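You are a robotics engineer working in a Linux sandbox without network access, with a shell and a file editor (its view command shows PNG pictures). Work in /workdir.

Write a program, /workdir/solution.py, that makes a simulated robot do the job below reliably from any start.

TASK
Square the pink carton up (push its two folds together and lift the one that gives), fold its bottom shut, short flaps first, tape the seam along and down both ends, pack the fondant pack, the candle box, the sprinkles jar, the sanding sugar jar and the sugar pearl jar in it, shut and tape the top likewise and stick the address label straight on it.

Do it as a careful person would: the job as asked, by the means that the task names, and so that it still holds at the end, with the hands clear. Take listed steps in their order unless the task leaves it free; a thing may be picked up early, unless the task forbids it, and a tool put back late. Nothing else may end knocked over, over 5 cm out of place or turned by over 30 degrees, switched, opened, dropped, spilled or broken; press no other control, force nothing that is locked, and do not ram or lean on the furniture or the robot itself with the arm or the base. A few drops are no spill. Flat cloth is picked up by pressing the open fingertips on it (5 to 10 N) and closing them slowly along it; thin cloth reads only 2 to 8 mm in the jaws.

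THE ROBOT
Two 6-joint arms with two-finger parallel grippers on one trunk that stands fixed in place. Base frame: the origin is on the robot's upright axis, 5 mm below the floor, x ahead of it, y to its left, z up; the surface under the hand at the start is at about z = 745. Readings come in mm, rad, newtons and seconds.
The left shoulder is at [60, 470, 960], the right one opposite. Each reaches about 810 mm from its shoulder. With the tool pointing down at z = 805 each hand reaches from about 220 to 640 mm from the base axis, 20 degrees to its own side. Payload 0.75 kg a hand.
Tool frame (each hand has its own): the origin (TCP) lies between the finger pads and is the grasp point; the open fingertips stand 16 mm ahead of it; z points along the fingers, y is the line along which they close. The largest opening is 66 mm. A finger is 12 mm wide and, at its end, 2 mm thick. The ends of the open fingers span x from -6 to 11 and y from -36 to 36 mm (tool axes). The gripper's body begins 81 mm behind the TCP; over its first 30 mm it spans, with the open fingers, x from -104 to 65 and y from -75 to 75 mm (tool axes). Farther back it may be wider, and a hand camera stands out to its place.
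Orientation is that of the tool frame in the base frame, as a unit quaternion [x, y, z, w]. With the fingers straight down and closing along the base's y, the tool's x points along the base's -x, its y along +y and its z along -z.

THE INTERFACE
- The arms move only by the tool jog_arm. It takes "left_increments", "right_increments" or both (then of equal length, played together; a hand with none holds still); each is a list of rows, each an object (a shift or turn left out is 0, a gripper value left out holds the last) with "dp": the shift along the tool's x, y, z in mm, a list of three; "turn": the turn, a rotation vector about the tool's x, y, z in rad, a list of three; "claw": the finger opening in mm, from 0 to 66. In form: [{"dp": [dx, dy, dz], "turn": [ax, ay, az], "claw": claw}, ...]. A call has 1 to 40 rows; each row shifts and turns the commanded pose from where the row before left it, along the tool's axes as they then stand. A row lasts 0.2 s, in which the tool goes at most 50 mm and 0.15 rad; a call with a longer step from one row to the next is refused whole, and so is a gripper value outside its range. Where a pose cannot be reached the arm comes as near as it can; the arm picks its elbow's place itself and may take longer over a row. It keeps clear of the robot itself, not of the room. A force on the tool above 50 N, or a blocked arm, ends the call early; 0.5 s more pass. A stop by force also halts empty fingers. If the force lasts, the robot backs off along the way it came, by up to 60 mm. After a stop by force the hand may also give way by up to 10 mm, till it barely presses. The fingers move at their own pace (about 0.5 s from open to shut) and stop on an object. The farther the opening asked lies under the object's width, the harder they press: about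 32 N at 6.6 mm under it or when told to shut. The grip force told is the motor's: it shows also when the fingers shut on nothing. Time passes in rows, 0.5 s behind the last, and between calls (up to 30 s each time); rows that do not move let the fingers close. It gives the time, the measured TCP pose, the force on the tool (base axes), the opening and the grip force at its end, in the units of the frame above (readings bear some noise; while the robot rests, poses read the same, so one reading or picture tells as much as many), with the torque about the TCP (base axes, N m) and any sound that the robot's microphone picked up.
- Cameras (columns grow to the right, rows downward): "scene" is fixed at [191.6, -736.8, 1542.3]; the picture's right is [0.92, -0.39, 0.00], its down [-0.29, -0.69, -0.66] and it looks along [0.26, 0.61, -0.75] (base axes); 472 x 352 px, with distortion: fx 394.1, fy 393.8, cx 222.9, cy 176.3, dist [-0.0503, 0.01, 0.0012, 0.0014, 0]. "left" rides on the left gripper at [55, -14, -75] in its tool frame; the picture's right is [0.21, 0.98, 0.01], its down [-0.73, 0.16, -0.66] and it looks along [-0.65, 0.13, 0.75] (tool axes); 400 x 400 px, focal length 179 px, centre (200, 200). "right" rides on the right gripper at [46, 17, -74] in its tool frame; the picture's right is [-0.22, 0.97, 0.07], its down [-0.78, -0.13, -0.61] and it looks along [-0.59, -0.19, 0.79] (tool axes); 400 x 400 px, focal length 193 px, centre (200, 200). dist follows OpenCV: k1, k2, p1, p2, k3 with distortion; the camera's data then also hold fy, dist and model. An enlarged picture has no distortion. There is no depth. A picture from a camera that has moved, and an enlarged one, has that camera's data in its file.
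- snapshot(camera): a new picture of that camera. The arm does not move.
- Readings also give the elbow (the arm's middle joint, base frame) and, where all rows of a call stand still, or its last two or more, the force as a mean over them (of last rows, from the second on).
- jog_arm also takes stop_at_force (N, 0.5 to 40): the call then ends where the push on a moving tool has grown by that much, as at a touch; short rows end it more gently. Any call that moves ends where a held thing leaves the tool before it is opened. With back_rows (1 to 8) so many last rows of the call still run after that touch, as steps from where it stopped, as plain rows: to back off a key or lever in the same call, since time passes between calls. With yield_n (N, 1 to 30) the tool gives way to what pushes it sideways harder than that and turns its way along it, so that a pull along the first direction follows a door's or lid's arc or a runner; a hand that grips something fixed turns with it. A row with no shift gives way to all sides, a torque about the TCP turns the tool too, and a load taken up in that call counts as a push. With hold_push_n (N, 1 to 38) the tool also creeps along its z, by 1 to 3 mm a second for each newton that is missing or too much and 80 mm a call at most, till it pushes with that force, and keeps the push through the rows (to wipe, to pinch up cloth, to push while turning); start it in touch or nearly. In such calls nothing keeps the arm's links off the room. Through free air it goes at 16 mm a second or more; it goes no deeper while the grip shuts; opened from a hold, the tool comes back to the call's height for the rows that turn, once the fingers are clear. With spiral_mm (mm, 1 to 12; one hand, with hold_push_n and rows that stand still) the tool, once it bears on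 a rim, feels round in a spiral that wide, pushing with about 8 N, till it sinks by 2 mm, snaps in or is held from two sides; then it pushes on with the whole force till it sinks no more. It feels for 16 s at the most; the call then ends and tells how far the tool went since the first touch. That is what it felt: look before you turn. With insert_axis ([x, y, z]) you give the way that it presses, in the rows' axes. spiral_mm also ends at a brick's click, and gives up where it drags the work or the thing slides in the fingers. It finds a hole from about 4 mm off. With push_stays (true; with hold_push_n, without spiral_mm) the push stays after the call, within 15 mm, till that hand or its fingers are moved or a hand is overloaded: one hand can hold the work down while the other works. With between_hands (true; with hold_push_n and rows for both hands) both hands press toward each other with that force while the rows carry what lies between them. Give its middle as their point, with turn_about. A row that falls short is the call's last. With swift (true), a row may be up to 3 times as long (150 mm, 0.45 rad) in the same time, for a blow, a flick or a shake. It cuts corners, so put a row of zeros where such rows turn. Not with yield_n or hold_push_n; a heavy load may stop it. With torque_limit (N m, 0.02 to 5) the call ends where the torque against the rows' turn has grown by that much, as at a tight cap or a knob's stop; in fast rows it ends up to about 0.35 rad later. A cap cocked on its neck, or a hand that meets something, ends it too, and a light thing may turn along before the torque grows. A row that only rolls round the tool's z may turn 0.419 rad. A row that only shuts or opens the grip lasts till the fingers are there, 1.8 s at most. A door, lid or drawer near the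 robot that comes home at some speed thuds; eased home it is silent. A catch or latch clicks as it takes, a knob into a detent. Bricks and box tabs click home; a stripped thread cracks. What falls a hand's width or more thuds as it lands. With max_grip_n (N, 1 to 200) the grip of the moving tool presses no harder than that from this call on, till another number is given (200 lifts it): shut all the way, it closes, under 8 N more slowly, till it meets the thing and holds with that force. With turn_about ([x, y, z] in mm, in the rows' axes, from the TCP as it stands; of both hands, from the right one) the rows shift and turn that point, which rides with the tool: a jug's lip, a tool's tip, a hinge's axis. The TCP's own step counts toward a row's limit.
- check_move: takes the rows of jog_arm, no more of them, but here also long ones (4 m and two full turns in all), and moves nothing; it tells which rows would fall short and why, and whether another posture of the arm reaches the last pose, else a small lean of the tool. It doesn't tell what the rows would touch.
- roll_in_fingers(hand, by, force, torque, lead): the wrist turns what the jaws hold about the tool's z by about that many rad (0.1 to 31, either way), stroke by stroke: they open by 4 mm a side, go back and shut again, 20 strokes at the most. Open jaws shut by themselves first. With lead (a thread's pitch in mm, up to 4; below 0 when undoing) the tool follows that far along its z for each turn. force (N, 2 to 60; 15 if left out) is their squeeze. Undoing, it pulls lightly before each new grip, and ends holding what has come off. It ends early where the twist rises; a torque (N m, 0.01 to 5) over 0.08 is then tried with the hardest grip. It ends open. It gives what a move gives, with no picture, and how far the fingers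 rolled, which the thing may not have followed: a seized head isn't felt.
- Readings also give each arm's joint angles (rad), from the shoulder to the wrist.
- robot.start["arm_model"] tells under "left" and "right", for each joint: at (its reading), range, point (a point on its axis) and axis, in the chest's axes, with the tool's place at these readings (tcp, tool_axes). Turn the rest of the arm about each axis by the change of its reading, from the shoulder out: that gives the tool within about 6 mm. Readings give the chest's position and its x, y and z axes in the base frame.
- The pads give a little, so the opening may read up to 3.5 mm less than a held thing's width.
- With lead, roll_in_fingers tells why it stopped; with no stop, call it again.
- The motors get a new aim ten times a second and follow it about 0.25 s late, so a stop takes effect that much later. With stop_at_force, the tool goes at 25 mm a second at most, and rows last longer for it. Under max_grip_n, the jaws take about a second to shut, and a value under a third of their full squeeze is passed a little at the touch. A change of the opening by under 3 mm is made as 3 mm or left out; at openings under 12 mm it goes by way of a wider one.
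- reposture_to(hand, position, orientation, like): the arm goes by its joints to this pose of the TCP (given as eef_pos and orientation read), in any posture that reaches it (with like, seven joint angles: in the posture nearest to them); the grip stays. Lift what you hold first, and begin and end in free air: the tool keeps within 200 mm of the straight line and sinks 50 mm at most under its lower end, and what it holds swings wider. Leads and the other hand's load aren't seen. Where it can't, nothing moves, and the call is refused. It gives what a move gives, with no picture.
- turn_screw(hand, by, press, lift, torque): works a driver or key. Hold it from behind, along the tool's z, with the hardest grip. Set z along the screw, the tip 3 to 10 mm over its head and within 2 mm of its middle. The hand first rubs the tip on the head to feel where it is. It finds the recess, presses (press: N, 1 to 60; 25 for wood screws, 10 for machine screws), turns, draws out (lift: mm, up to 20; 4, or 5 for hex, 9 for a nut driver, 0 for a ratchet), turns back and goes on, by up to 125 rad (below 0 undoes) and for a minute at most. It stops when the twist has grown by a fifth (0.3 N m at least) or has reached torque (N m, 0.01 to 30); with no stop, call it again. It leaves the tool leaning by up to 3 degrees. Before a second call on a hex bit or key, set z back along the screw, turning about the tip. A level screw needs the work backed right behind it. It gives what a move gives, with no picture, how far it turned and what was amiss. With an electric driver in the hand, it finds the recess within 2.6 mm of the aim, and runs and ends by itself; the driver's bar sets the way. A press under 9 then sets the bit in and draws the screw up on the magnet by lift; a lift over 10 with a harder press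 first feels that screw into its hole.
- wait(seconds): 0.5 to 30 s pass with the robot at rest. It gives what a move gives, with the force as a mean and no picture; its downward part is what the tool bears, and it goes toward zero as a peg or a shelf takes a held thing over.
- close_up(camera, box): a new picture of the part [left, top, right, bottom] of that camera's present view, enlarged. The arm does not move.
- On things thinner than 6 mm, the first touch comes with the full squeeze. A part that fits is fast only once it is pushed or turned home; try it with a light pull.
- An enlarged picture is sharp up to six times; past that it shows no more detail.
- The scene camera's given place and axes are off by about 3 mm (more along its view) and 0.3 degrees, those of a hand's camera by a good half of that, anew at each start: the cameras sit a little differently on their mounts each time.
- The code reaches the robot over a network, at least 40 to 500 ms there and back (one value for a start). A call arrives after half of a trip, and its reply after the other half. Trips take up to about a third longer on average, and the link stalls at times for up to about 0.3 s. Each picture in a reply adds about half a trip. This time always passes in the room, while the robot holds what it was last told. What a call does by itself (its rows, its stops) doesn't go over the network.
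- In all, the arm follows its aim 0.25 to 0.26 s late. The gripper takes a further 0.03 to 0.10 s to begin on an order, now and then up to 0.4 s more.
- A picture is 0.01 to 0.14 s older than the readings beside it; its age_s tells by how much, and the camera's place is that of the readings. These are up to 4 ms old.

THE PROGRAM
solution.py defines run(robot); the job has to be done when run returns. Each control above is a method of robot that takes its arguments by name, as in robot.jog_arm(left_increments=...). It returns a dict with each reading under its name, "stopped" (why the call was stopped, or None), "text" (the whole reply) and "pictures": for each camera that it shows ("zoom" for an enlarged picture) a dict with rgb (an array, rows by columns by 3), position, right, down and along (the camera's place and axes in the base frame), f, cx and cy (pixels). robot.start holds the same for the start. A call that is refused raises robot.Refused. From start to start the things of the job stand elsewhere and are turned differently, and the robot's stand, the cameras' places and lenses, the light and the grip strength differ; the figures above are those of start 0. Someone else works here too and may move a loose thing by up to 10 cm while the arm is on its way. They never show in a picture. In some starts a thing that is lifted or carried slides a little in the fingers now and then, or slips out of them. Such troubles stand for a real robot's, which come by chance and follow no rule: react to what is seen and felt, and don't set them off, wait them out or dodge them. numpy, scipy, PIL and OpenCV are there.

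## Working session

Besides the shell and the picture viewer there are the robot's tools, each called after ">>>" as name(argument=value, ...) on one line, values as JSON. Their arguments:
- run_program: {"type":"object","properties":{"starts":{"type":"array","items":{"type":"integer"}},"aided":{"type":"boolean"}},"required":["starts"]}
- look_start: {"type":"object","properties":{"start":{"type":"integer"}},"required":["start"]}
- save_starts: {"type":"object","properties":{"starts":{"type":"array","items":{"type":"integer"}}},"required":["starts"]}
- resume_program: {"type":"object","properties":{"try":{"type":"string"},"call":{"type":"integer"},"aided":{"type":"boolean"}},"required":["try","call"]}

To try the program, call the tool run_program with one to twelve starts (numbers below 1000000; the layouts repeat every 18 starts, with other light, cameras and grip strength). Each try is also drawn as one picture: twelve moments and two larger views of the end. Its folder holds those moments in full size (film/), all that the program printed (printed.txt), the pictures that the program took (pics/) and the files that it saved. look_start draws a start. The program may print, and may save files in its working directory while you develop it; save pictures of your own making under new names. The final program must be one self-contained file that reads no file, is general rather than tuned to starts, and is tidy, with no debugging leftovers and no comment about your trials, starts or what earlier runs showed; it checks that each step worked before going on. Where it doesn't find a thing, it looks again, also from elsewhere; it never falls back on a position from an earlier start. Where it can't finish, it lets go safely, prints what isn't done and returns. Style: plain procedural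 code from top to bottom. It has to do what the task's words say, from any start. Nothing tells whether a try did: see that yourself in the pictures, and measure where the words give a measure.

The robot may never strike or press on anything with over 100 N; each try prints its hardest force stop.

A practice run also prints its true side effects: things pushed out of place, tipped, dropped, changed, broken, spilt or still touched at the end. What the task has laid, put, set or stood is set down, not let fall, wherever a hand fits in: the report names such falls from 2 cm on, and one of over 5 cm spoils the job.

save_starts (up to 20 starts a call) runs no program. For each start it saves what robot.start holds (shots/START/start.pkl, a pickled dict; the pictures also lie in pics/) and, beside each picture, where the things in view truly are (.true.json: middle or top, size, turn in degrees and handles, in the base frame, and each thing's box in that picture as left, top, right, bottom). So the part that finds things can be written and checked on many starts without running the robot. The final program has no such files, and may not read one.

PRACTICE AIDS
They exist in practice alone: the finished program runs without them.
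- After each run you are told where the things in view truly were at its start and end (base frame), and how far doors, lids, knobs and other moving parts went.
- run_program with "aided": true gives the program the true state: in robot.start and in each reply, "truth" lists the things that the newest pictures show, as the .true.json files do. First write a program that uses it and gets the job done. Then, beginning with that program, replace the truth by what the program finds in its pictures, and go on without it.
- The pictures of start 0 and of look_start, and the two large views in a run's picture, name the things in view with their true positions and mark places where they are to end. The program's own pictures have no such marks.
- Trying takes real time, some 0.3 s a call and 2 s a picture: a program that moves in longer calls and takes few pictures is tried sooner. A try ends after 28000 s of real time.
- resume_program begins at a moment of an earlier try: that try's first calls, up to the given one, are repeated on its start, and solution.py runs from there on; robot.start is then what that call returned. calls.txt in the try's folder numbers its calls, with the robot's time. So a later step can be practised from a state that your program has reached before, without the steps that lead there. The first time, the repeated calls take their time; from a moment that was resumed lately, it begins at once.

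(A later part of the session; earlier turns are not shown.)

```bash
cd /workdir && cat src/see.py src/survey.py src/things.py
```

```text
# ---------------------------------------------------------------- pictures

def with_tints(view):
    """Add each pixel's brightness and its tint: red and blue against green, which shade hardly changes."""
    smooth = cv2.GaussianBlur(view["rgb"].astype(np.float32), (0, 0), 0.7)
    level = np.log(smooth + 4)
    return dict(view, smooth=smooth, tint=level[..., ::2] - level[..., 1:2], light=smooth.max(2))


def as_view(camera, picture):
    """A picture with its camera's place; a hand's camera is noted by its place on the hand and the arm's joints."""
    view = dict(camera=camera, rgb=picture["rgb"], f=picture["f"], fy=picture.get("fy", picture["f"]),
                cx=picture["cx"] - 0.5, cy=picture["cy"] - 0.5, dist=picture.get("dist"))
    p, R = np.array(picture["position"], float), np.column_stack([picture[key] for key in ("right", "down", "along")])
    if camera in HANDS:
        tcp, axes = read_pose(camera)
        p, R, view["q"] = axes.T @ (p + S["base"][camera] - tcp), axes.T @ R, joints(camera) - S["offset"][camera]
    return placed(with_tints(dict(view, mount=(p, R))))


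def placed(view):
    """The view with its camera put where the calibration says that it is."""
    camera = view["camera"]
    p, R = view["mount"][0] + S["mount"][camera][:3], rotmat(S["mount"][camera][3:]) @ view["mount"][1]
    if camera in HANDS:
        tcp, axes = arm_points(camera, view["q"] + S["offset"][camera])[2:]
        p, R = tcp + axes @ p, axes @ R
    return dict(view, eye=p, axes=R)


def snap(camera):
    return as_view(camera, S["robot"].snapshot(camera=camera)["pictures"][camera])


def project(view, points):
    d = (points - view["eye"]) @ view["axes"]
    x, y = np.moveaxis(np.clip(d[..., :2] / np.maximum(d[..., 2:], 1), -20, 20), -1, 0)
    if view["dist"] is not None:
        k1, k2, p1, p2, k3 = view["dist"]
        r = np.minimum(x * x + y * y, 1.5)
        gain = 1 + r * (k1 + r * (k2 + r * k3))
        x, y = x * gain + 2 * p1 * x * y + p2 * (r + 2 * x * x), y * gain + p1 * (r + 2 * y * y) + 2 * p2 * x * y
    return np.stack([view["cx"] + view["f"] * x, view["cy"] + view["fy"] * y], -1)


def sample(image, pixels):
    """The image's values at a table of pixel places, NaN outside it."""
    return cv2.remap(np.asarray(image, np.float32), pixels.astype(np.float32), None, cv2.INTER_LINEAR,
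                     borderValue=(np.nan,) * 4)


def looking(p, target, roll):
    """A way point from which a hand's camera sees the target in the part of its picture that the fingers leave free."""
    line = target - p
    return way(p, aim(line, x=spin(line, roll) @ vec(-1, 0, -1)) @ spin(vec(0, 1, 0), 18), 66)


def likeness(view, tint, spread):
    """For each pixel, how like its tint is to the one given: from 0 to 1."""
    return np.exp(-0.5 * (((view["tint"] - tint) / spread) ** 2).sum(2)).astype(np.float32)


def swollen(mask, pixels):
    return cv2.dilate(mask.astype(np.uint8), np.ones((2 * pixels + 1,) * 2, np.uint8)) > 0


def blackish(view):
    """Where the picture shows broad, nearly black things such as the robot itself."""
    return swollen(~swollen(view["light"] > 88, 4), 7)


def pink(view):
    return np.where(blackish(view), np.nan, likeness(view, S["pink"][view["camera"]], (0.12, 0.08)))


# ---------------------------------------------------------------- fitting shapes to pictures

def rims(faces):
    """Points along the edges of four-cornered faces."""
    t = np.linspace(0.06, 0.94, 8)[:, None]
    return faces[:, :, None] * (1 - t) + np.roll(faces, -1, 1)[:, :, None] * t


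def covered(view, faces):
    """The pixels that the faces cover."""
    mask = np.zeros(view["light"].shape, np.uint8)
    for ring in project(view, np.concatenate([faces[:, :, None], rims(faces)], 2)):
        cv2.fillPoly(mask, [np.round(ring.reshape(-1, 2) * 8).astype(np.int32)], 1, shift=3)
    return mask


def outline(view, faces, shown, reach):
    """Seek the faces' outline in the map `shown`, up to `reach` pixels from where it is expected.

    Gives which of the points along the edges were found, where, and the outline's normals there."""
    pixels = project(view, rims(faces))
    along = np.gradient(pixels, axis=2)
    normal = along[..., ::-1] * (1, -1) / np.maximum(np.linalg.norm(along, axis=-1, keepdims=True), 1e-6)
    inward = project(view, 0.95 * rims(faces) + 0.05 * faces.mean(1)[:, None, None]) - pixels
    normal = (normal * np.where((normal * inward).sum(-1, keepdims=True) > 0, -1, 1)).reshape(-1, 1, 2)
    pixels = pixels.reshape(-1, 1, 2)
    free = sample(covered(view, faces), pixels + normal * vec(2.5, 4)[:, None]).sum(1) < 0.3
    side = int(4 + reach * 0.6)
    steps = 0.5 * np.arange(-2 * reach - side, 2 * reach + side + 1)
    profile = sample(shown, pixels + normal * steps[:, None])
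    means = np.lib.stride_tricks.sliding_window_view(profile, side, 1).mean(2)
    drop = np.nan_to_num(means[:, :-side - 1] - means[:, side + 1:])
    best = (drop * (1 - 0.3 * (steps[side:-side] / reach) ** 2)).argmax(1)
    found = np.flatnonzero(free & (drop[np.arange(len(best)), best] > 0.5))
    if not len(found):
        return found, np.zeros((0, 2)), np.zeros((0, 2))
    at, normal = pixels[found] + normal[found] * steps[side + best[found], None, None], normal[found]
    for _ in range(2):
        colours = np.nan_to_num(sample(view["smooth"], at + normal * np.linspace(-3, 3, 13)[:, None])) + 1
        inside, outside = colours[:, :2].mean(1), colours[:, -2:].mean(1)
        own = inside - outside * ((inside * outside).sum(1) / (outside * outside).sum(1))[:, None]
        share = np.einsum("nkc,nc->nk", colours[:, 2:-2], own) / ((own * own).sum(1, keepdims=True) + 1)
        at = at + normal * 0.5 * (np.clip(share, 0, 1) - 0.5).sum(1)[:, None, None]
    return found, at[:, 0], normal[:, 0]


def fit(scene, x, spread, maps, reaches):
    """Adjust the numbers x till the outlines of scene(x), a list of views and faces, lie on those in the maps.

    `spread` tells how far each number may be off at first. Gives the numbers, how far they may still be off, and for
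    each view how many points agree."""
    first, spread = np.array(x, float), np.array(spread, float)
    change = np.zeros(len(first))
    for reach in reaches:
        edges = [outline(view, faces, shown, reach) for (view, faces), shown in zip(scene(first + spread * change), maps)]

        def misses(trial):
            return [((project(view, rims(faces).reshape(-1, 3)[found]) - at) * normal).sum(1)
                    for (view, faces), (found, at, normal) in zip(scene(first + spread * trial), edges)]

        miss, step = np.concatenate(misses(change)), np.zeros(len(first))
        J = np.column_stack([(np.concatenate(misses(change + nudge)) - miss) / 1e-3 for nudge in 1e-3 * np.eye(len(first))])
        for scale in reach * vec(1, 0.5, 0.3, 0.25, 0.25):
            weight = 1 / (scale ** 2 + (miss + J @ step) ** 2) / 3
            certainty = J.T @ (weight[:, None] * J) + np.eye(len(first))
            step = -np.linalg.solve(certainty, J.T @ (weight * miss) + change)
        change += step
    S["edges"] = edges, misses(change)
    return (first + spread * change, spread * np.sqrt(np.diag(np.linalg.inv(certainty))),
            np.array([(np.abs(miss) < 1.5).sum() for miss in misses(change)]))


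# ---------------------------------------------------------------- the first look round

TABLE = 745.0           # roughly, till it is measured
MIDDLE = (440, -220)
WORK_Y, WORK_YAW = -165, -15        # where the carton stands while it is shut and packed
# For each hand: the TCP's x, y and height, the spot on the table that it looks at, and its roll.
TOUR = ((((350, 130, 290), (400, 110), 0), ((300, -250, 270), MIDDLE, 0)),
        (((450, 200, 250), (540, 120), 90), ((280, -100, 170), MIDDLE, 30)),
        (((300, 270, 250), (370, 220), -60), ((300, -350, 170), MIDDLE, -30)),
        (((400, 50, 250), (520, 20), -30), ((250, -300, 270), MIDDLE, -150)),
        (((500, 100, 270), MIDDLE, -120), ((500, -450, 170), MIDDLE, -60)),
        (((450, 100, 270), MIDDLE, -30), ((450, -500, 280), (520, -500), -60)),
        (((500, 100, 270), MIDDLE, 60), ((400, -420, 250), (520, -520), 30)),
        (((250, -150, 270), MIDDLE, -120), ((380, -620, 260), (480, -600), 60)),
        (((250, 100, 270), MIDDLE, 150), ((250, -450, 270), MIDDLE, 120)),
        (((250, 0, 170), MIDDLE, 30), ((250, -500, 270), MIDDLE, 180)),
        (((250, 100, 270), MIDDLE, -90), ((250, -450, 270), MIDDLE, -150)))


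def look_round():
    S["mount"] = {camera: np.zeros(6) for camera in HANDS + ("scene",)}
    views = [as_view(camera, picture) for camera, picture in S["robot"].start["pictures"].items()]
    for stop in TOUR:
        travel(**{hand: onto(hand, looking(vec(*p) + TABLE * UP, vec(*spot, TABLE), roll))
                  for hand, (p, spot, roll) in zip(HANDS, stop)})
        views += [snap(hand) for hand in HANDS]
    return views + [snap("scene")]


def plan_grid(height, step=4.0):
    """Points on a level plane over the part of the table that the hands reach."""
    x, y = np.meshgrid(np.arange(120, 820, step), np.arange(-850, 520, step), indexing="ij")
    return np.dstack([x, y, np.full_like(x, height)])


def flat_faces(x, y, yaw, table):
    """The flat carton as it is seen from above, its middle at x, y."""
    a, b = heading(yaw), heading(yaw + 90)
    parts = [(-186, -35, -47, 47, 5, 10.5), (-35, 186, -50, 50, 10.5, 10)]
    for s in (1, -1):
        parts += [(-183, -35, 47 * s, 125.5 * s, 5, 10), (-35, 183, 50 * s, 127 * s, 11, 11.5)]
    return np.array([[vec(x, y, table + h) + s * a + t * b for s, t, h in ((s0, t0, h0), (s1, t0, h1), (s1, t1, h1), (s0, t1, h0))]
                     for s0, s1, t0, t1, h0, h1 in parts])


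def spot_flat_carton(view):
    """The middle and the turn of the pink oblong on the table, give or take a half turn."""
    grid = plan_grid(TABLE + 8)
    pixels = project(view, grid)
    tint = sample(view["tint"], pixels)
    tint = tint[(np.abs(tint[..., 0] - 0.35) < 0.2) & (sample(view["light"], pixels) > 100)]
    S["pink"] = {"scene": np.median(tint[np.argsort(tint @ (0.5, 1))[-2500:]], 0)}
    score, best = np.nan_to_num(sample(pink(view), pixels) - 0.5), []
    x, y = np.meshgrid(*[4.0 * np.arange(-57, 58)] * 2, indexing="ij")
    for yaw in range(-180, 0, 3):
        a = heading(yaw)
        oblong = (np.abs(x * a[0] + y * a[1]) < 185) & (np.abs(y * a[0] - x * a[1]) < 125)
        total = cv2.filter2D(score, -1, oblong.astype(np.float32) / oblong.sum(), borderType=cv2.BORDER_CONSTANT)
        best.append((total.max(), *grid.reshape(-1, 3)[total.argmax(), :2], yaw))
    return max(best)


def calibrate(views):
    """Find the flat carton, the table's height, and how far the joints and the cameras are off their readings."""
    score, x, y, yaw = spot_flat_carton(views[-1])
    inner = vec(x, y, TABLE) + 0.5 * (rims(flat_faces(x, y, yaw, TABLE)).reshape(1, -1, 3) - (x, y, TABLE))
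    for hand in HANDS:
        S["pink"][hand] = np.nanmedian(np.hstack([sample(np.where(view["light"][..., None] > 100, view["tint"], np.nan), project(view, inner))
                                                  for view in views if view["camera"] == hand])[0], 0)
    maps = [pink(view) for view in views]

    def scene(numbers):
        S["offset"], S["base"] = dict(zip(HANDS, numbers[4:16].reshape(2, 6))), dict(zip(HANDS, numbers[16:22].reshape(2, 3)))
        S["mount"] = dict(zip(HANDS + ("scene",), numbers[22:].reshape(3, 6)))
        faces = flat_faces(*numbers[:4])
        return [(placed(view), faces) for view in views]

    spread = np.r_[15, 15, 4, 10, np.tile(np.radians([1.2, 1, 1, 3, 3, 4]), 2), np.tile([8, 2.5, 3], 2),
                   np.repeat([1.8, 0.003, 1.8, 0.003, 3, 0.005], 3)]
    numbers = fit(scene, np.r_[x, y, yaw, TABLE, np.zeros(36)], spread, maps, (30, 20, 12, 8, 5))[0]
    slit = np.array([[s * heading(numbers[2]) + t * heading(numbers[2] + 90) for s in np.arange(-48, -21)] for t in (-110, -90, -70, 70, 90, 110)])
    depth = []
    for s in (1, -1):
        lines = np.vstack([sample(np.where(blackish(view), np.nan, view["light"]), project(view, vec(*numbers[:2], numbers[3] + 10) + s * slit)) for view, _ in scene(numbers)])
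        depth.append(np.nanmean(np.median(lines, 1) - lines.min(1)))
    yaw += 180 * (depth[1] > depth[0])
    numbers, doubt, agree = fit(scene, np.r_[x, y, yaw, TABLE, np.zeros(36)], spread, maps, (30, 20, 12, 8, 5, 4, 3, 2))
    S["table"] = numbers[3]
    S["dbg"] = score, depth, doubt, agree
    return [view for view, _ in scene(numbers)], numbers[:3]


# ---------------------------------------------------------------- finding the things on the table

# The colour, shape, usual size and spread of the size of each thing.
KINDS = {"leaflet": ("white", "sheet", (40, 420, 2), (0.01, 0.01, 0.01)),
         "label": ("white", "sheet", (114, 76, 74.5), (0.01, 0.01, 1)), "gun": ("blue", "gun", (128, 20, 43.5), (0.01, 0.01, 0.01)),
         "fondant pack": ("green", "box", (76, 45, 32), (5, 4, 3)), "candle box": ("yellow", "box", (79, 42, 25), (5, 4, 3)),
         "red jar": ("red", "jar", (45, 45, 69), (3, 0.01, 6)), "blue jar": ("blue", "jar", (45, 45, 69), (3, 0.01, 6)),
         "white jar": ("white", "jar", (45, 45, 69), (3, 0.01, 6))}


def coloured(view, colour):
    """Where a picture shows a colour. The carton's pink tells the camera's colour cast."""
    cast = S["pink"][view["camera"]] - (0.32, 0.06)
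    red, blue = np.moveaxis(view["tint"] - cast, -1, 0)
    wood = S["wood"][view["camera"]] - cast
    mask = {"red": (red > 0.62) & (blue > -0.3), "blue": blue - red > 0.4, "green": (red < -0.1) & (blue < -0.1),
            "yellow": (np.abs(red - 0.1) < 0.18) & (blue < min(wood[1] - 0.22, -0.6)),
            "white": (np.hypot(red, blue) < 0.12) & (view["light"] > 0.8 * S["bright"][view["camera"]])}[colour]
    mask = (mask & (view["light"] > 55)).astype(np.uint8)
    for patch in cv2.findContours(cv2.morphologyEx(mask, cv2.MORPH_CLOSE, np.ones((5, 5))), cv2.RETR_LIST, cv2.CHAIN_APPROX_SIMPLE)[0]:
        if colour in ("green", "yellow"):
            cv2.fillConvexPoly(mask, cv2.convexHull(patch), 1)
    if colour == "white":
        mask = cv2.morphologyEx(mask, cv2.MORPH_CLOSE, np.ones((5, 5)))
    return mask.astype(np.float32)


def prisms(shape, length, width, height):
    """The parts of a thing that bear its colour: each one's outline from above, its foot and its top."""
    square, circle = vec((1, 1), (-1, 1), (-1, -1), (1, -1)) / 2, 0.51 * np.array([heading(deg)[:2] for deg in range(0, 360, 30)])
    return {"sheet": [(square * (length, width), height - 0.2, height)], "box": [(square * (length, width), 0, height)],
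            "jar": [(circle * length, height - 14, height)],
            "gun": [(square * (length, width) + (4, 0), 14.5, height), (circle * 75 + (132, 27), 54, 55)]}[shape]


def thing_faces(shape, x, y, yaw, *size):
    faces = []
    for ring, foot, top in prisms(shape, *size):
        low, high = np.insert(ring, 2, foot, 1), np.insert(ring, 2, top, 1)
        faces += [(low[i - 1], low[i], high[i], high[i - 1]) for i in range(len(ring))]
        faces += [(high[i], high[i + 1], high[-i - 2], high[-i - 1]) for i in range(len(ring) // 2 - 1)]
    return np.array(faces) @ spin(UP, yaw).T + (x, y, S["table"])


def note(name, numbers):
    """Keep a thing's place, turn and size, and the room that it takes."""
    numbers[2] = numbers[2] if name == "gun" else wrap(numbers[2], 180)
    numbers[4] = numbers[3] if "jar" in name else numbers[4]
    S["seen"][name] = numbers
    foot, axes, (length, width, height) = vec(*numbers[:2], S["table"]), spin(UP, numbers[2]), numbers[3:]
    middle, size = {"leaflet": ((50, 0, 130), (10, 420, 297)), "label": ((14, 0, 37.5), (142, 120, 75)),
                    "gun": ((132, 27, 29), (112, 112, 58))}.get(name, ((0, 0, height / 2), (length + 1.5, width + 1.5, height)))
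    S["things"][name] = block(foot + axes @ middle, axes @ spin(vec(0, 1, 0), 26 * (name == "leaflet")), size, "jar" in name or name == "gun")
    if name == "gun":
        S["things"]["handle"] = block(foot + 29 * UP, axes, (122, 22, 30))
        S["things"]["roller"] = block(foot + axes @ (195, -25, 29), axes, (105, 45, 58))


def seek(name, views, within=140):
    """Look for a thing in the views, so far from where it was last seen. Tells whether it was found."""
    colour, shape, size, spread = KINDS[name]
    last = S["seen"].get(name)
    if last is not None:
        size, spread = last[3:], (0.01, 0.01, 0.01)
    grid, maps = plan_grid(S["table"] + size[2] - 3), [coloured(view, colour) for view in views]
    plans = np.array([sample(np.where(blackish(view) & (shown == 0) & (name != "label"), np.nan, shown), project(view, grid))
                      for view, shown in zip(views, maps)])
    plan = np.float32(np.nansum(plans, 0) / (np.isfinite(plans).sum(0) + 0.2))
    allowed = S["top"] & (last is None or np.linalg.norm(grid[..., :2] - last[:2], axis=2) < within)
    if colour == "white" and name != "leaflet":
        allowed &= gaps(grid, [S["things"]["leaflet"]]) > 25
    places = []
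    for yaw in range(-90, {"jar": -89, "gun": 270}.get(shape, 90), 10):
        body = np.zeros((101, 101), np.uint8)
        for ring, _, _ in prisms(shape, *size):
            cv2.fillConvexPoly(body, np.int32(400 + 2 * ring @ spin(UP, yaw)[1::-1, :2].T), 1, shift=3)
        border = swollen(body, 4) & ~swollen(body, 1)
        score = allowed * cv2.filter2D(plan, -1, np.float32(body / body.sum() - border / border.sum()), borderType=cv2.BORDER_CONSTANT)
        places.append((score.max(), *grid.reshape(-1, 3)[score.argmax(), :2], yaw))
    score, *place = max(places)

    def scene(numbers):
        faces = thing_faces(shape, *numbers)
        return [(view, faces) for view in views]

    numbers, doubt, agree = fit(scene, np.r_[place, size], np.r_[8, 8, 0.01 if shape == "jar" else 8, spread], maps, (6, 4, 3, 2))
    S["dbg"] = score, doubt, agree
    seen_log(name, numbers, score, doubt, agree)
    if score < 0.12 or doubt[:2].max() > 4 + 9 * (name == "leaflet"):
        return False
    note(name, numbers)
    return True


def look_for(name, hand):
    """Find a thing anew from where the hand is, or else from elsewhere."""
    views = [snap(hand), snap("scene")]
    if not seek(name, views):
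        for x, y in ((300, 330), (420, 200), (300, 100)):
            place = vec(x, SIDE[hand] * y - 150 * (hand == "right"), S["table"])
            travel(**{hand: [aloft(hand, *aimed(hand), 250), onto(hand, looking(place + 330 * UP, place + (100, 0, 0), 0))]})
            views.append(snap(hand))
        if not seek(name, views[2:] + [snap("scene")], 2000):
            raise Failed(f"the {name} is not to be seen")


def find_table(views):
    """Note the table's tint, and which points of the plan lie on the table."""
    grid, plans = plan_grid(S["table"]), []
    S["wood"], S["bright"] = {}, {}
    for camera in S["pink"]:
        own = [view for view in views if view["camera"] == camera]
        seen = np.vstack([sample(np.dstack([view["tint"], view["light"], pink(view)]), project(view, grid[45:110:2, 60:270:2])) for view in own])
        S["wood"][camera], S["bright"][camera] = np.median(seen[seen[..., 3] < 0.3][:, :2], 0), np.median(seen[seen[..., 3] > 0.7][:, 2])
        plans += [sample(pink(view) + likeness(view, S["wood"][camera], (0.07, 0.12)), project(view, grid)) for view in own]
    bare = np.nansum(plans, 0) / (np.isfinite(plans).sum(0) + 0.5) > 0.45
    count, labels, stats, _ = cv2.connectedComponentsWithStats(swollen(~swollen(~bare, 3), 3).astype(np.uint8))
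    top = np.zeros(bare.shape, np.uint8)
    cv2.fillConvexPoly(top, cv2.convexHull(cv2.findNonZero(np.uint8(labels == 1 + stats[1:, 4].argmax()))), 1)
    S["top"] = top > 0
    S["edge"] = grid[S["top"] & (np.abs(grid[..., 1] - WORK_Y) < 30)][:, 0].min()


def on_table(points):
    """How far the points lie inside the table's edge."""
    inside = 4 * cv2.distanceTransform(np.uint8(S["top"]), cv2.DIST_L2, 5)
    return np.nan_to_num(sample(inside, (points[None, :, 1::-1] - plan_grid(0)[0, 0, 1::-1]) / 4)[0])


def survey():
    views, S["flat"] = calibrate(look_round())
    for hand in HANDS:
        S["aim"][hand] = S["aim"][hand] + S["offset"][hand]
        S["command"][hand] = S["command"][hand][0] + S["base"][hand], S["command"][hand][1]
    find_table(views)
    S.update({"seen": {}, "things": {}, "carton blocks": [], "work": vec(max(415, S["edge"] + 147), WORK_Y, S["table"])})
    for name in KINDS:
        if not seek(name, views):
            raise Failed(f"the {name} is not to be seen")
```

```bash
cd /workdir && cat src/carton.py src/goods.py src/flaps.py
```

```text
# ---------------------------------------------------------------- seeing the carton

FLAPS = ("near", "left", "far", "right")


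def tube_faces(folds, corner=90, open_below=True):
    """The carton about its middle: x along the seam, z along the tube; the upper flaps are folded in as given."""
    side = 78.5 * heading(corner)
    corners = [vec(-113.5, 0, 0) - side, vec(-113.5, 0, 0) + side, vec(113.5, 0, 0) + side, vec(113.5, 0, 0) - side]
    faces = []
    for i, fold in enumerate(folds):
        p, q, hinge = corners[i], corners[(i + 1) % 4], (48, 52)[i % 2] * UP
        along = unit(q - p)
        ray, low = 76 * spin(along, fold) @ UP, hinge + (74 if open_below else 2) * UP
        faces += [(p - low, q - low, q + hinge, p + hinge),
                  hinge + np.array([p + 5 * along, q - 5 * along, q - 5 * along + ray, p + 5 * along + ray])]
    return np.array(faces)


def lying_faces(x, y, yaw, corner):
    """The carton lying on a long wall, whose middle is at x, y."""
    faces = tube_faces((0, 0, 0, 0), corner) + 78.5 * heading(corner)
    return faces @ np.array([heading(yaw), UP, heading(yaw + 90)]) + (x, y, S["table"])


def standing_faces(x, y, yaw, corner, *folds):
    return tube_faces(folds, corner, S["height"] > 150) @ spin(UP, yaw).T + (x, y, S["table"] + S["height"] - 50.5)


def match_carton(shape, first, spread, cameras=HANDS + ("scene",)):
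    """Fit shape(numbers) to the pink in new pictures. Gives the numbers and how well they fit, from 0 to 1."""
    views, first, spread = [snap(camera) for camera in cameras], np.array(first, float), np.array(spread, float)
    maps = [pink(view) for view in views]
    gains = [np.nan_to_num(shown - 0.4) / (covered(view, shape(*first)).sum() + 3000) for view, shown in zip(views, maps)]

    def overlap(change):
        faces = shape(*first + spread * change)
        return sum(gain[covered(view, faces) > 0].sum() for view, gain in zip(views, gains)) - 0.002 * change @ change

    change = np.zeros(len(first))
    best = overlap(change)
    for step in np.repeat((1.0, 0.5, 0.25), 4):
        for trial in np.vstack([np.eye(len(first)), -np.eye(len(first))]):
            score = overlap(change + step * trial)
            if score > best:
                best, change = score, change + step * trial

    def scene(numbers):
        faces = shape(*numbers)
        return [(view, faces) for view in views]

    numbers, doubt, agree = fit(scene, first + spread * change, spread / 2, maps, (8, 5, 4, 3, 2))
    masks = [covered(view, shape(*numbers)) > 0 for view in views]
    inside = np.concatenate([shown[mask] for shown, mask in zip(maps, masks)])
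    around = np.concatenate([shown[swollen(mask, 10) & ~swollen(mask, 3)] for shown, mask in zip(maps, masks)])
    carton_log(shape, numbers, views, np.nanmean(inside), np.nanmean(around), agree)
    return numbers, np.nanmean(inside) - np.nanmean(around)


def stand_back(hands=HANDS):
    """Take the hands up and aside, to where their cameras see the work place."""
    places = {"left": vec(330, 290 if S["carton blocks"] else 130, 290), "right": vec(260, -380, 300)}
    travel(**{hand: onto(hand, looking(places[hand] + S["table"] * UP, S["work"] + vec(0, -30, 60), 0)) for hand in hands})


def see_flat_carton():
    S["flat"], quality = match_carton(lambda *numbers: flat_faces(*numbers, S["table"]), S["flat"], (25, 25, 8))
    return quality


def see_carton(folds=None, cameras=HANDS + ("scene",)):
    """The middle between the upper hinges of the standing carton, the way along its seam and the way to the left."""
    first = np.r_[S["standing"][:3], 90, S["standing"][4:] if folds is None else folds]
    S["standing"], quality = match_carton(standing_faces, first, (25, 25, 8, 3, 12, 12, 12, 12), cameras)
    if quality < 0.4:
        raise Failed("the carton does not stand as it should")
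    x, y, yaw = S["standing"][:3]
    return vec(x, y, S["table"] + S["height"]), heading(yaw), heading(yaw + 90)


# ---------------------------------------------------------------- the goods

GRIP_FORCE = {"fondant pack": 5, "candle box": 6, "red jar": 15, "blue jar": 15, "white jar": 15}
TILTS = (0, -20, 20, -35, 35, -45, 45)
PLACES = {"fondant pack": (0, -8), "candle box": (0, -8), "red jar": (64, -34), "blue jar": (64, 36), "white jar": (-64, 0)}


def carton_blocks(box, folds):
    """The carton's body and its upper flaps, which are folded in by the angles given."""
    C, a, m = box
    height = C[2] - S["table"]
    blocks = [block(C - height / 2 * UP, np.column_stack([a, m, UP]), (226, 156, height))]
    for flap, angle in folds.items():
        out, side, hinge, length = flap_hinge(box, flap)
        ray = spin(np.cross(out, UP), angle) @ UP
        blocks.append(block(hinge + 37.5 * ray, np.column_stack([side, ray, np.cross(side, ray)]), (length, 75, 12)))
    return blocks


def grip_point(thing):
    return thing["centre"] + (thing["size"][2] / 2 - (5 if thing["round"] else 1)) * UP


def best_grip(hand, thing, others, tilts):
    """The clearest way for a hand to take a thing from above, as its merit and the tool's axes."""
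    p, grips = grip_point(thing), [(-1000, None)]
    for yaw in range(0, 360, 15 if thing["round"] else 180):
        for tilt in tilts:
            R = aim(-UP, x=spin(UP, yaw) @ thing["axes"][:, 0]) @ spin(vec(0, 1, 0), tilt)
            if reaches(hand, way(p - 80 * R[:, 2], R), way(p, R), way(p + 60 * UP, R)):
                room = gaps(np.vstack([hand_points(p - back * R[:, 2], R, 66) for back in (0, 30, 60)]), others).min()
                grips.append((min(room, 25) - 0.15 * abs(tilt) - 0.2 * max(stretch(hand, p, R) - 570, 0)
                              - abs(posture(hand, way(p, R))[5]), R))
    return max(grips, key=lambda grip: grip[0])


def aloft(hand, p, R, height):
    """A way point above p, drawn in toward the shoulder as far as the arm needs."""
    p, inward = vec(p[0], p[1], max(p[2], S["table"] + height)), unit(vec(60 - p[0], 470 * SIDE[hand] - p[1], 0))
    while stretch(hand, p, R) > 585:
        p = p + 5 * inward
    return way(p, R)


def holds(hand, thing):
    return abs(opening(hand) - thing["size"][1]) < 11


def pick(hand, name, tilts):
    """Look at a thing from close above, take it and lift it. Gives the tool's axes, or None if that did not work."""
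    thing = S["things"][name]
    p, R = grip_point(thing), best_grip(hand, thing, obstacles(name), tilts)[1]
    if R is None:
        raise Failed(f"the {name} is out of reach")
    over = way(p - 80 * R[:, 2], R, 66)
    travel(**{hand: [aloft(hand, *aimed(hand), 210), onto(hand, dict(aloft(hand, over["p"], R, 210), claw=66), over), over]})
    look_for(name, hand)
    turned = wrap(bearing(S["things"][name]["axes"][:, 0]) - bearing(thing["axes"][:, 0]), 180)
    thing, R = S["things"][name], spin(UP, turned) @ R
    if np.linalg.norm(grip_point(thing) - p) > 12 or abs(turned) > 10:
        return None
    p = grip_point(thing)
    travel(**{hand: way(p - 40 * R[:, 2], R)})
    move(**{hand: [way(p), way()]}, speed=90)
    move(**{hand: [way(claw=0)] + [way()] * 4}, max_grip_n=GRIP_FORCE[name])
    rep('grip ' + name, hand)
    if holds(hand, thing):
        move(**{hand: way(p + 50 * UP)}, speed=120)
    if holds(hand, thing):
        return R
    let_go(hand, 66)
    return None


def let_go(hand, claw):
    p, R = aimed(hand)
    move(**{hand: [way(claw=claw), way(), way(p - 50 * R[:, 2]), aloft(hand, p - 50 * R[:, 2], R, 210)]}, speed=120, max_grip_n=200)


def put(hand, name, p, R, height):
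    """Carry a thing to p and set it down. Tells whether it was still in the fingers there."""
    above = way(p + 50 * UP, R)
    travel(**{hand: [aloft(hand, *aimed(hand), height), onto(hand, aloft(hand, p, R, height), above), above]})
    arrived = holds(hand, S["things"][name])
    if arrived:
        move(**{hand: [way(p), way()]}, speed=60)
    rep('put', hand)
    let_go(hand, min(S["things"][name]["size"][1] + 10, 66))
    return arrived


def shift(name, spots, merits, across=False):
    """Take a thing to the best of the spots on the table; with `across`, a box is laid across the robot's front."""
    grips = {hand: best_grip(hand, S["things"][name], obstacles(name), TILTS)[0] for hand in HANDS}
    hand = "left" if grips["left"] > min(grips["right"], 0) else "right"
    R = pick(hand, name, TILTS)
    if R is not None:
        thing, others, ways = S["things"][name], obstacles(name), []
        body = lattice((-0.5, 0.5, 4), (-0.5, 0.5, 3), (0, 0.5, 2)) * thing["size"] @ thing["axes"].T
        for spot, merit in sorted(zip(spots, merits), key=lambda pair: -pair[1]):
            if ways and merit + 24 < max(w[0] for w in ways):
                break
            centre = vec(spot[0], spot[1], thing["centre"][2])
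            p = grip_point(dict(thing, centre=centre))
            for yaw in range(0, 360, 180 if across and not thing["round"] else 30):
                turned = yaw + WORK_YAW + 90 - bearing(thing["axes"][:, 0])
                Q = spin(UP, turned)
                if reaches(hand, way(p - 50 * Q @ R[:, 2], Q @ R), way(p + 50 * UP, Q @ R), way(p, Q @ R)):
                    room = gaps(np.vstack([centre + body @ Q.T] + [hand_points(p + up * UP, Q @ R, 60) for up in (0, 40)]), others).min()
                    ways.append((min(room, 25) + merit - abs(posture(hand, way(p, Q @ R))[5]), p, turned))
        merit, p, turned = max(ways, key=lambda w: w[0], default=(0, grip_point(thing), 0))
        log('shift', name, hand, round(merit), p)
        if put(hand, name, p + UP, spin(UP, turned) @ R, thing["size"][2] + 95):
            note(name, np.r_[p[:2], S["seen"][name][2] + turned * (not thing["round"]), S["seen"][name][3:]])
        look_for(name, hand)
    stand_back([hand])


def clear(zones, but=None):
    """Take the goods that stand in the zones to the side."""
    for _ in range(10):
        near = {name: gaps(footprint(S["things"][name]), zones).min() for name in GRIP_FORCE if name in S["things"] and name != but}
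        names = [name for name in near if near[name] < 0]
        if not names:
            return
        name = max(names, key=lambda name: max(best_grip(hand, S["things"][name], obstacles(name), TILTS)[0] for hand in HANDS))
        spots = lattice((200, 640, 19), (0, 440, 19), (S["table"] + min(S["things"][name]["size"][2], 60), 0, 1))
        half = S["things"][name]["size"][0] / 2
        spots = spots[(on_table(spots) > half + 10) & (gaps(spots, obstacles(name)) > half + 8)]
        shift(name, spots, 0.2 * np.minimum(gaps(spots, zones + [handover_zone()]), 70) - 60 * (gaps(spots, zones) < half + 8)
              - 0.02 * np.linalg.norm(spots[:, :2] - (330, 200), axis=1))
    raise Failed("no room could be made for the carton")


def handover_zone():
    """Where the left hand sets the goods down for the right one."""
    return block(S["work"] + spin(UP, WORK_YAW) @ vec(-160, 180, 0), spin(UP, WORK_YAW), (100, 90, 200))


def pack():
    floor = 8
    for name in GRIP_FORCE:
        for _ in range(8):
            box = C, a, m = see_carton()
            S["carton blocks"] = carton_blocks(box, dict(zip(FLAPS, S["standing"][4:])))
            stand_back(["left"])
            if best_grip("right", S["things"][name], obstacles(name), (0,))[0] < 6:
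                clear([handover_zone()], name)
                spots = C + lattice((-200, -125, 6), (150, 195, 4), (S["things"][name]["centre"][2] - C[2], 0, 1)) @ np.array([a, m, UP])
                spots = spots[on_table(spots) > 28]
                shift(name, spots, [2 * min(best_grip("right", dict(S["things"][name], centre=spot, axes=spin(UP, WORK_YAW + 90)),
                                                      obstacles(name), (0,))[0], 18) for spot in spots], True)
            elif pick("right", name, (0,)) is not None:
                thing = S["things"][name]
                p = C + PLACES[name][0] * a + PLACES[name][1] * m
                p[2] = grip_point(thing)[2] + (8 if thing["round"] else floor)
                if put("right", name, p, aim(-UP, x=-m), thing["size"][2] + 180):
                    break
                look_for(name, "right")
        else:
            raise Failed(f"the {name} could not be packed")
        floor += S["things"].pop(name)["size"][2]
        mark(name.split()[0])
    S["carton blocks"] = []
    stand_back()


# ---------------------------------------------------------------- the flaps

def flap_hinge(box, flap):
    """The way out of the carton at an upper flap, the way along its hinge, the hinge's middle and its length."""
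    C, a, m = box
    return {"near": (-a, m, C - 111.5 * a - 3.5 * UP, 146), "far": (a, m, C + 111.5 * a - 3.5 * UP, 146),
            "left": (m, a, C + 76.5 * m, 220), "right": (-m, a, C - 76.5 * m, 220)}[flap]


def on_flap(box, flap, angle, radius, R, along=0.0, face=1, press=0.0, claw=0, finger=0):
    """A way point with the fingertips on a flap that is folded in by `angle`, on its outer (1) or inner (-1) face.

    `along` is the place along the hinge, ahead or to the left; `finger` picks one fingertip of an open hand."""
    out, side, hinge, _ = flap_hinge(box, flap)
    s, c = np.sin(np.radians(angle)), np.cos(np.radians(angle))
    normal = face * (c * out + s * UP)
    tip = hinge + along * side + radius * (c * UP - s * out) + 3 * normal
    return way(tip - R @ vec(0, finger * (claw / 2 + 1), TIP), R, claw, -press * normal)


def raised(point, by):
    return dict(point, p=point["p"] + (by * UP if np.isscalar(by) else by), push=None)


def slant(direction, pitch):
    return unit(direction) * np.cos(np.radians(pitch)) - UP * np.sin(np.radians(pitch))


def set_carton():
    """Draw the standing carton to the work place by its right flap."""
    for _ in range(5):
        box = C, a, m = see_carton()
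        shift_by, turn_by = (S["work"] - C) * (1, 1, 0), wrap(WORK_YAW - bearing(a))
        if np.linalg.norm(shift_by) < 9 and abs(turn_by) < 3.5:
            return box
        p, swing = C - 76.5 * m + 55 * spin(a, -S["standing"][7]) @ UP, []
        for t in np.linspace(0, 1, 6):
            Q = spin(UP, turn_by * t)
            swing.append(way(C + shift_by * t + Q @ (p - C), Q @ aim(0.3 * (Q @ a)[0] * a - UP, x=-a)))
        travel(right=onto("right", dict(raised(swing[0], 60), claw=60), *swing))
        move(right=[swing[0], way(claw=0), way()] + swing + [way(), way(claw=40), way(), raised(swing[-1], 70)], speed=80, turn=0.08)
        stand_back(["right"])
    raise Failed("the carton could not be set in its place")


def splay(kind, most):
    box = C, a, m = see_carton()
    arcs = {}
    for hand, flap in zip(HANDS, kind):
        R = aim(-UP - (m - 0.4 * a if hand == "left" else -0.6 * m), x=-UP)
        arcs[hand] = [on_flap(box, flap, angle, radius, R, face=-1, press=press) for angle, radius, press in
                      ((40, 70, 0), (10, 55, 1), (-0.3 * most, 48, 3), (-0.6 * most, 48, 4), (-0.8 * most, 48, 5), (-most, 48, 6), (-0.5 * most, 52, 0))]
    travel(**{hand: [onto(hand, raised(arc[0], 45), *arc), arc[0]] for hand, arc in arcs.items()})
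    move(**{hand: arc[1:] + [raised(arc[-1], 70)] for hand, arc in arcs.items()}, speed=70)
    S["standing"][[4 + FLAPS.index(flap) for flap in kind]] = -0.5 * most
    stand_back()


def erect():
    box = C, a, m = see_carton()
    arcs = {}
    for hand in HANDS:
        R = aim(-SIDE[hand] * m - 0.45 * UP, x=-UP)
        arcs[hand] = [on_flap(box, hand, angle, radius, R, press=press, claw=50) for angle, radius, press in
                      ((-75, 100, 0), (-55, 55, 1), (-25, 55, 3), (6, 55, 4), (-40, 60, 0))]
    travel(**{hand: [onto(hand, raised(arc[0], 90), *arc), arc[0]] for hand, arc in arcs.items()})
    move(**{hand: arc[1:] + [raised(arc[-1], 130)] for hand, arc in arcs.items()}, speed=70)
    S["standing"][[5, 7]] = -20
    stand_back()


def short_flaps():
    box = C, a, m = S["box"] = see_carton()
    start = min(S["standing"][4], S["standing"][6], 0) - 5
    fork = spin(slant(a, 30), 15) @ aim(slant(a, 30), x=-UP)
    steps = ((start - 25, 65 - start / 2, 0), (start, 55, 1), (0, 48, 2), (25, 48, 3), (50, 48, 3), (75, 48, 4), (97, 48, 8))
    near = [on_flap(box, "near", angle, radius, fork, 35, 1, press, 66, -1) for angle, radius, press in steps]
    far = [on_flap(box, "far", angle, radius, aim(np.interp(angle, (-40, 50), (0.7, 0.25)) * m - UP, x=m), 35, 1, press)
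           for angle, radius, press in steps]
    travel(left=[onto("left", raised(near[0], 70), *near), near[0]], right=[onto("right", raised(far[0], 70), *far), far[0]])
    rep(); peek(C, 240)
    move(left=near[1:], right=far[1:], speed=60)
    rep(); peek(C, 240); mark('short')
    poke = aim(0.15 * m - UP, x=m)
    move(right=[raised(far[-2], 0), raised(far[-3], 8), raised(on_flap(box, "far", 50, 48, poke, -10), 8)]
         + [on_flap(box, "far", angle, 48, poke, -10, 1, press) for angle, press in ((75, 3), (97, 8))], speed=80)
    rep(); peek(C, 240)
    move(left=[on_flap(box, "near", 97, 47, spin(slant(a, 30), roll) @ aim(slant(a, 30), x=-UP), 30, 1, press, claw, -1)
               for roll, claw, press in ((50, 66, 10), (80, 54, 10), (90, 42, 13))], speed=40)
    rep(); peek(C, 240); mark('fork')


def long_flaps():
    box = C, a, m = S["box"]
    arc = [on_flap(box, "right", angle, radius, aim(slant(m, np.interp(angle, (0, 90), (30, 52))), x=-a), -52, 1, press) for angle, radius, press in
           ((-35, 65, 0), (0, 55, 2), (25, 55, 4), (50, 55, 6), (70, 55, 8), (90, 55, 16))]
    travel(right=[way(aimed("right")[0] + 110 * UP), onto("right", raised(arc[0], 70), *arc), arc[0]])
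    peek(C, 240)
    move(right=arc[1:], speed=60)
    rep(); peek(C, 240); mark('right')
    p, R = aimed("left")
    move(left=[way(p + 5 * UP, claw=66), way(p - 80 * a + 15 * UP)], speed=60)
    rep(); peek(C, 240); mark('out')


def hold_seam():
    box = C, a, m = S["box"]
    R = aim(slant(spin(UP, -30) @ a, 42), x=-UP)
    arc = [on_flap(box, "left", angle, radius, R, 30, 1, press, 66, 1) for angle, radius, press in
           ((-25, 65, 0), (15, 52, 1), (45, 48, 3), (70, 47, 6), (90, 47, 24))]
    travel(left=[way(aimed("left")[0] + 90 * UP + 20 * m), onto("left", raised(arc[0], 30), *arc), arc[0]])
    move(left=arc[1:], speed=60)
    rep('hold'); peek(C, 240)
    travel(right=[way(), way(aimed("right")[0] + 40 * UP - 20 * m), way(aimed("right")[0] + 80 * UP - 160 * m)])
    stand_back(["right"])
```

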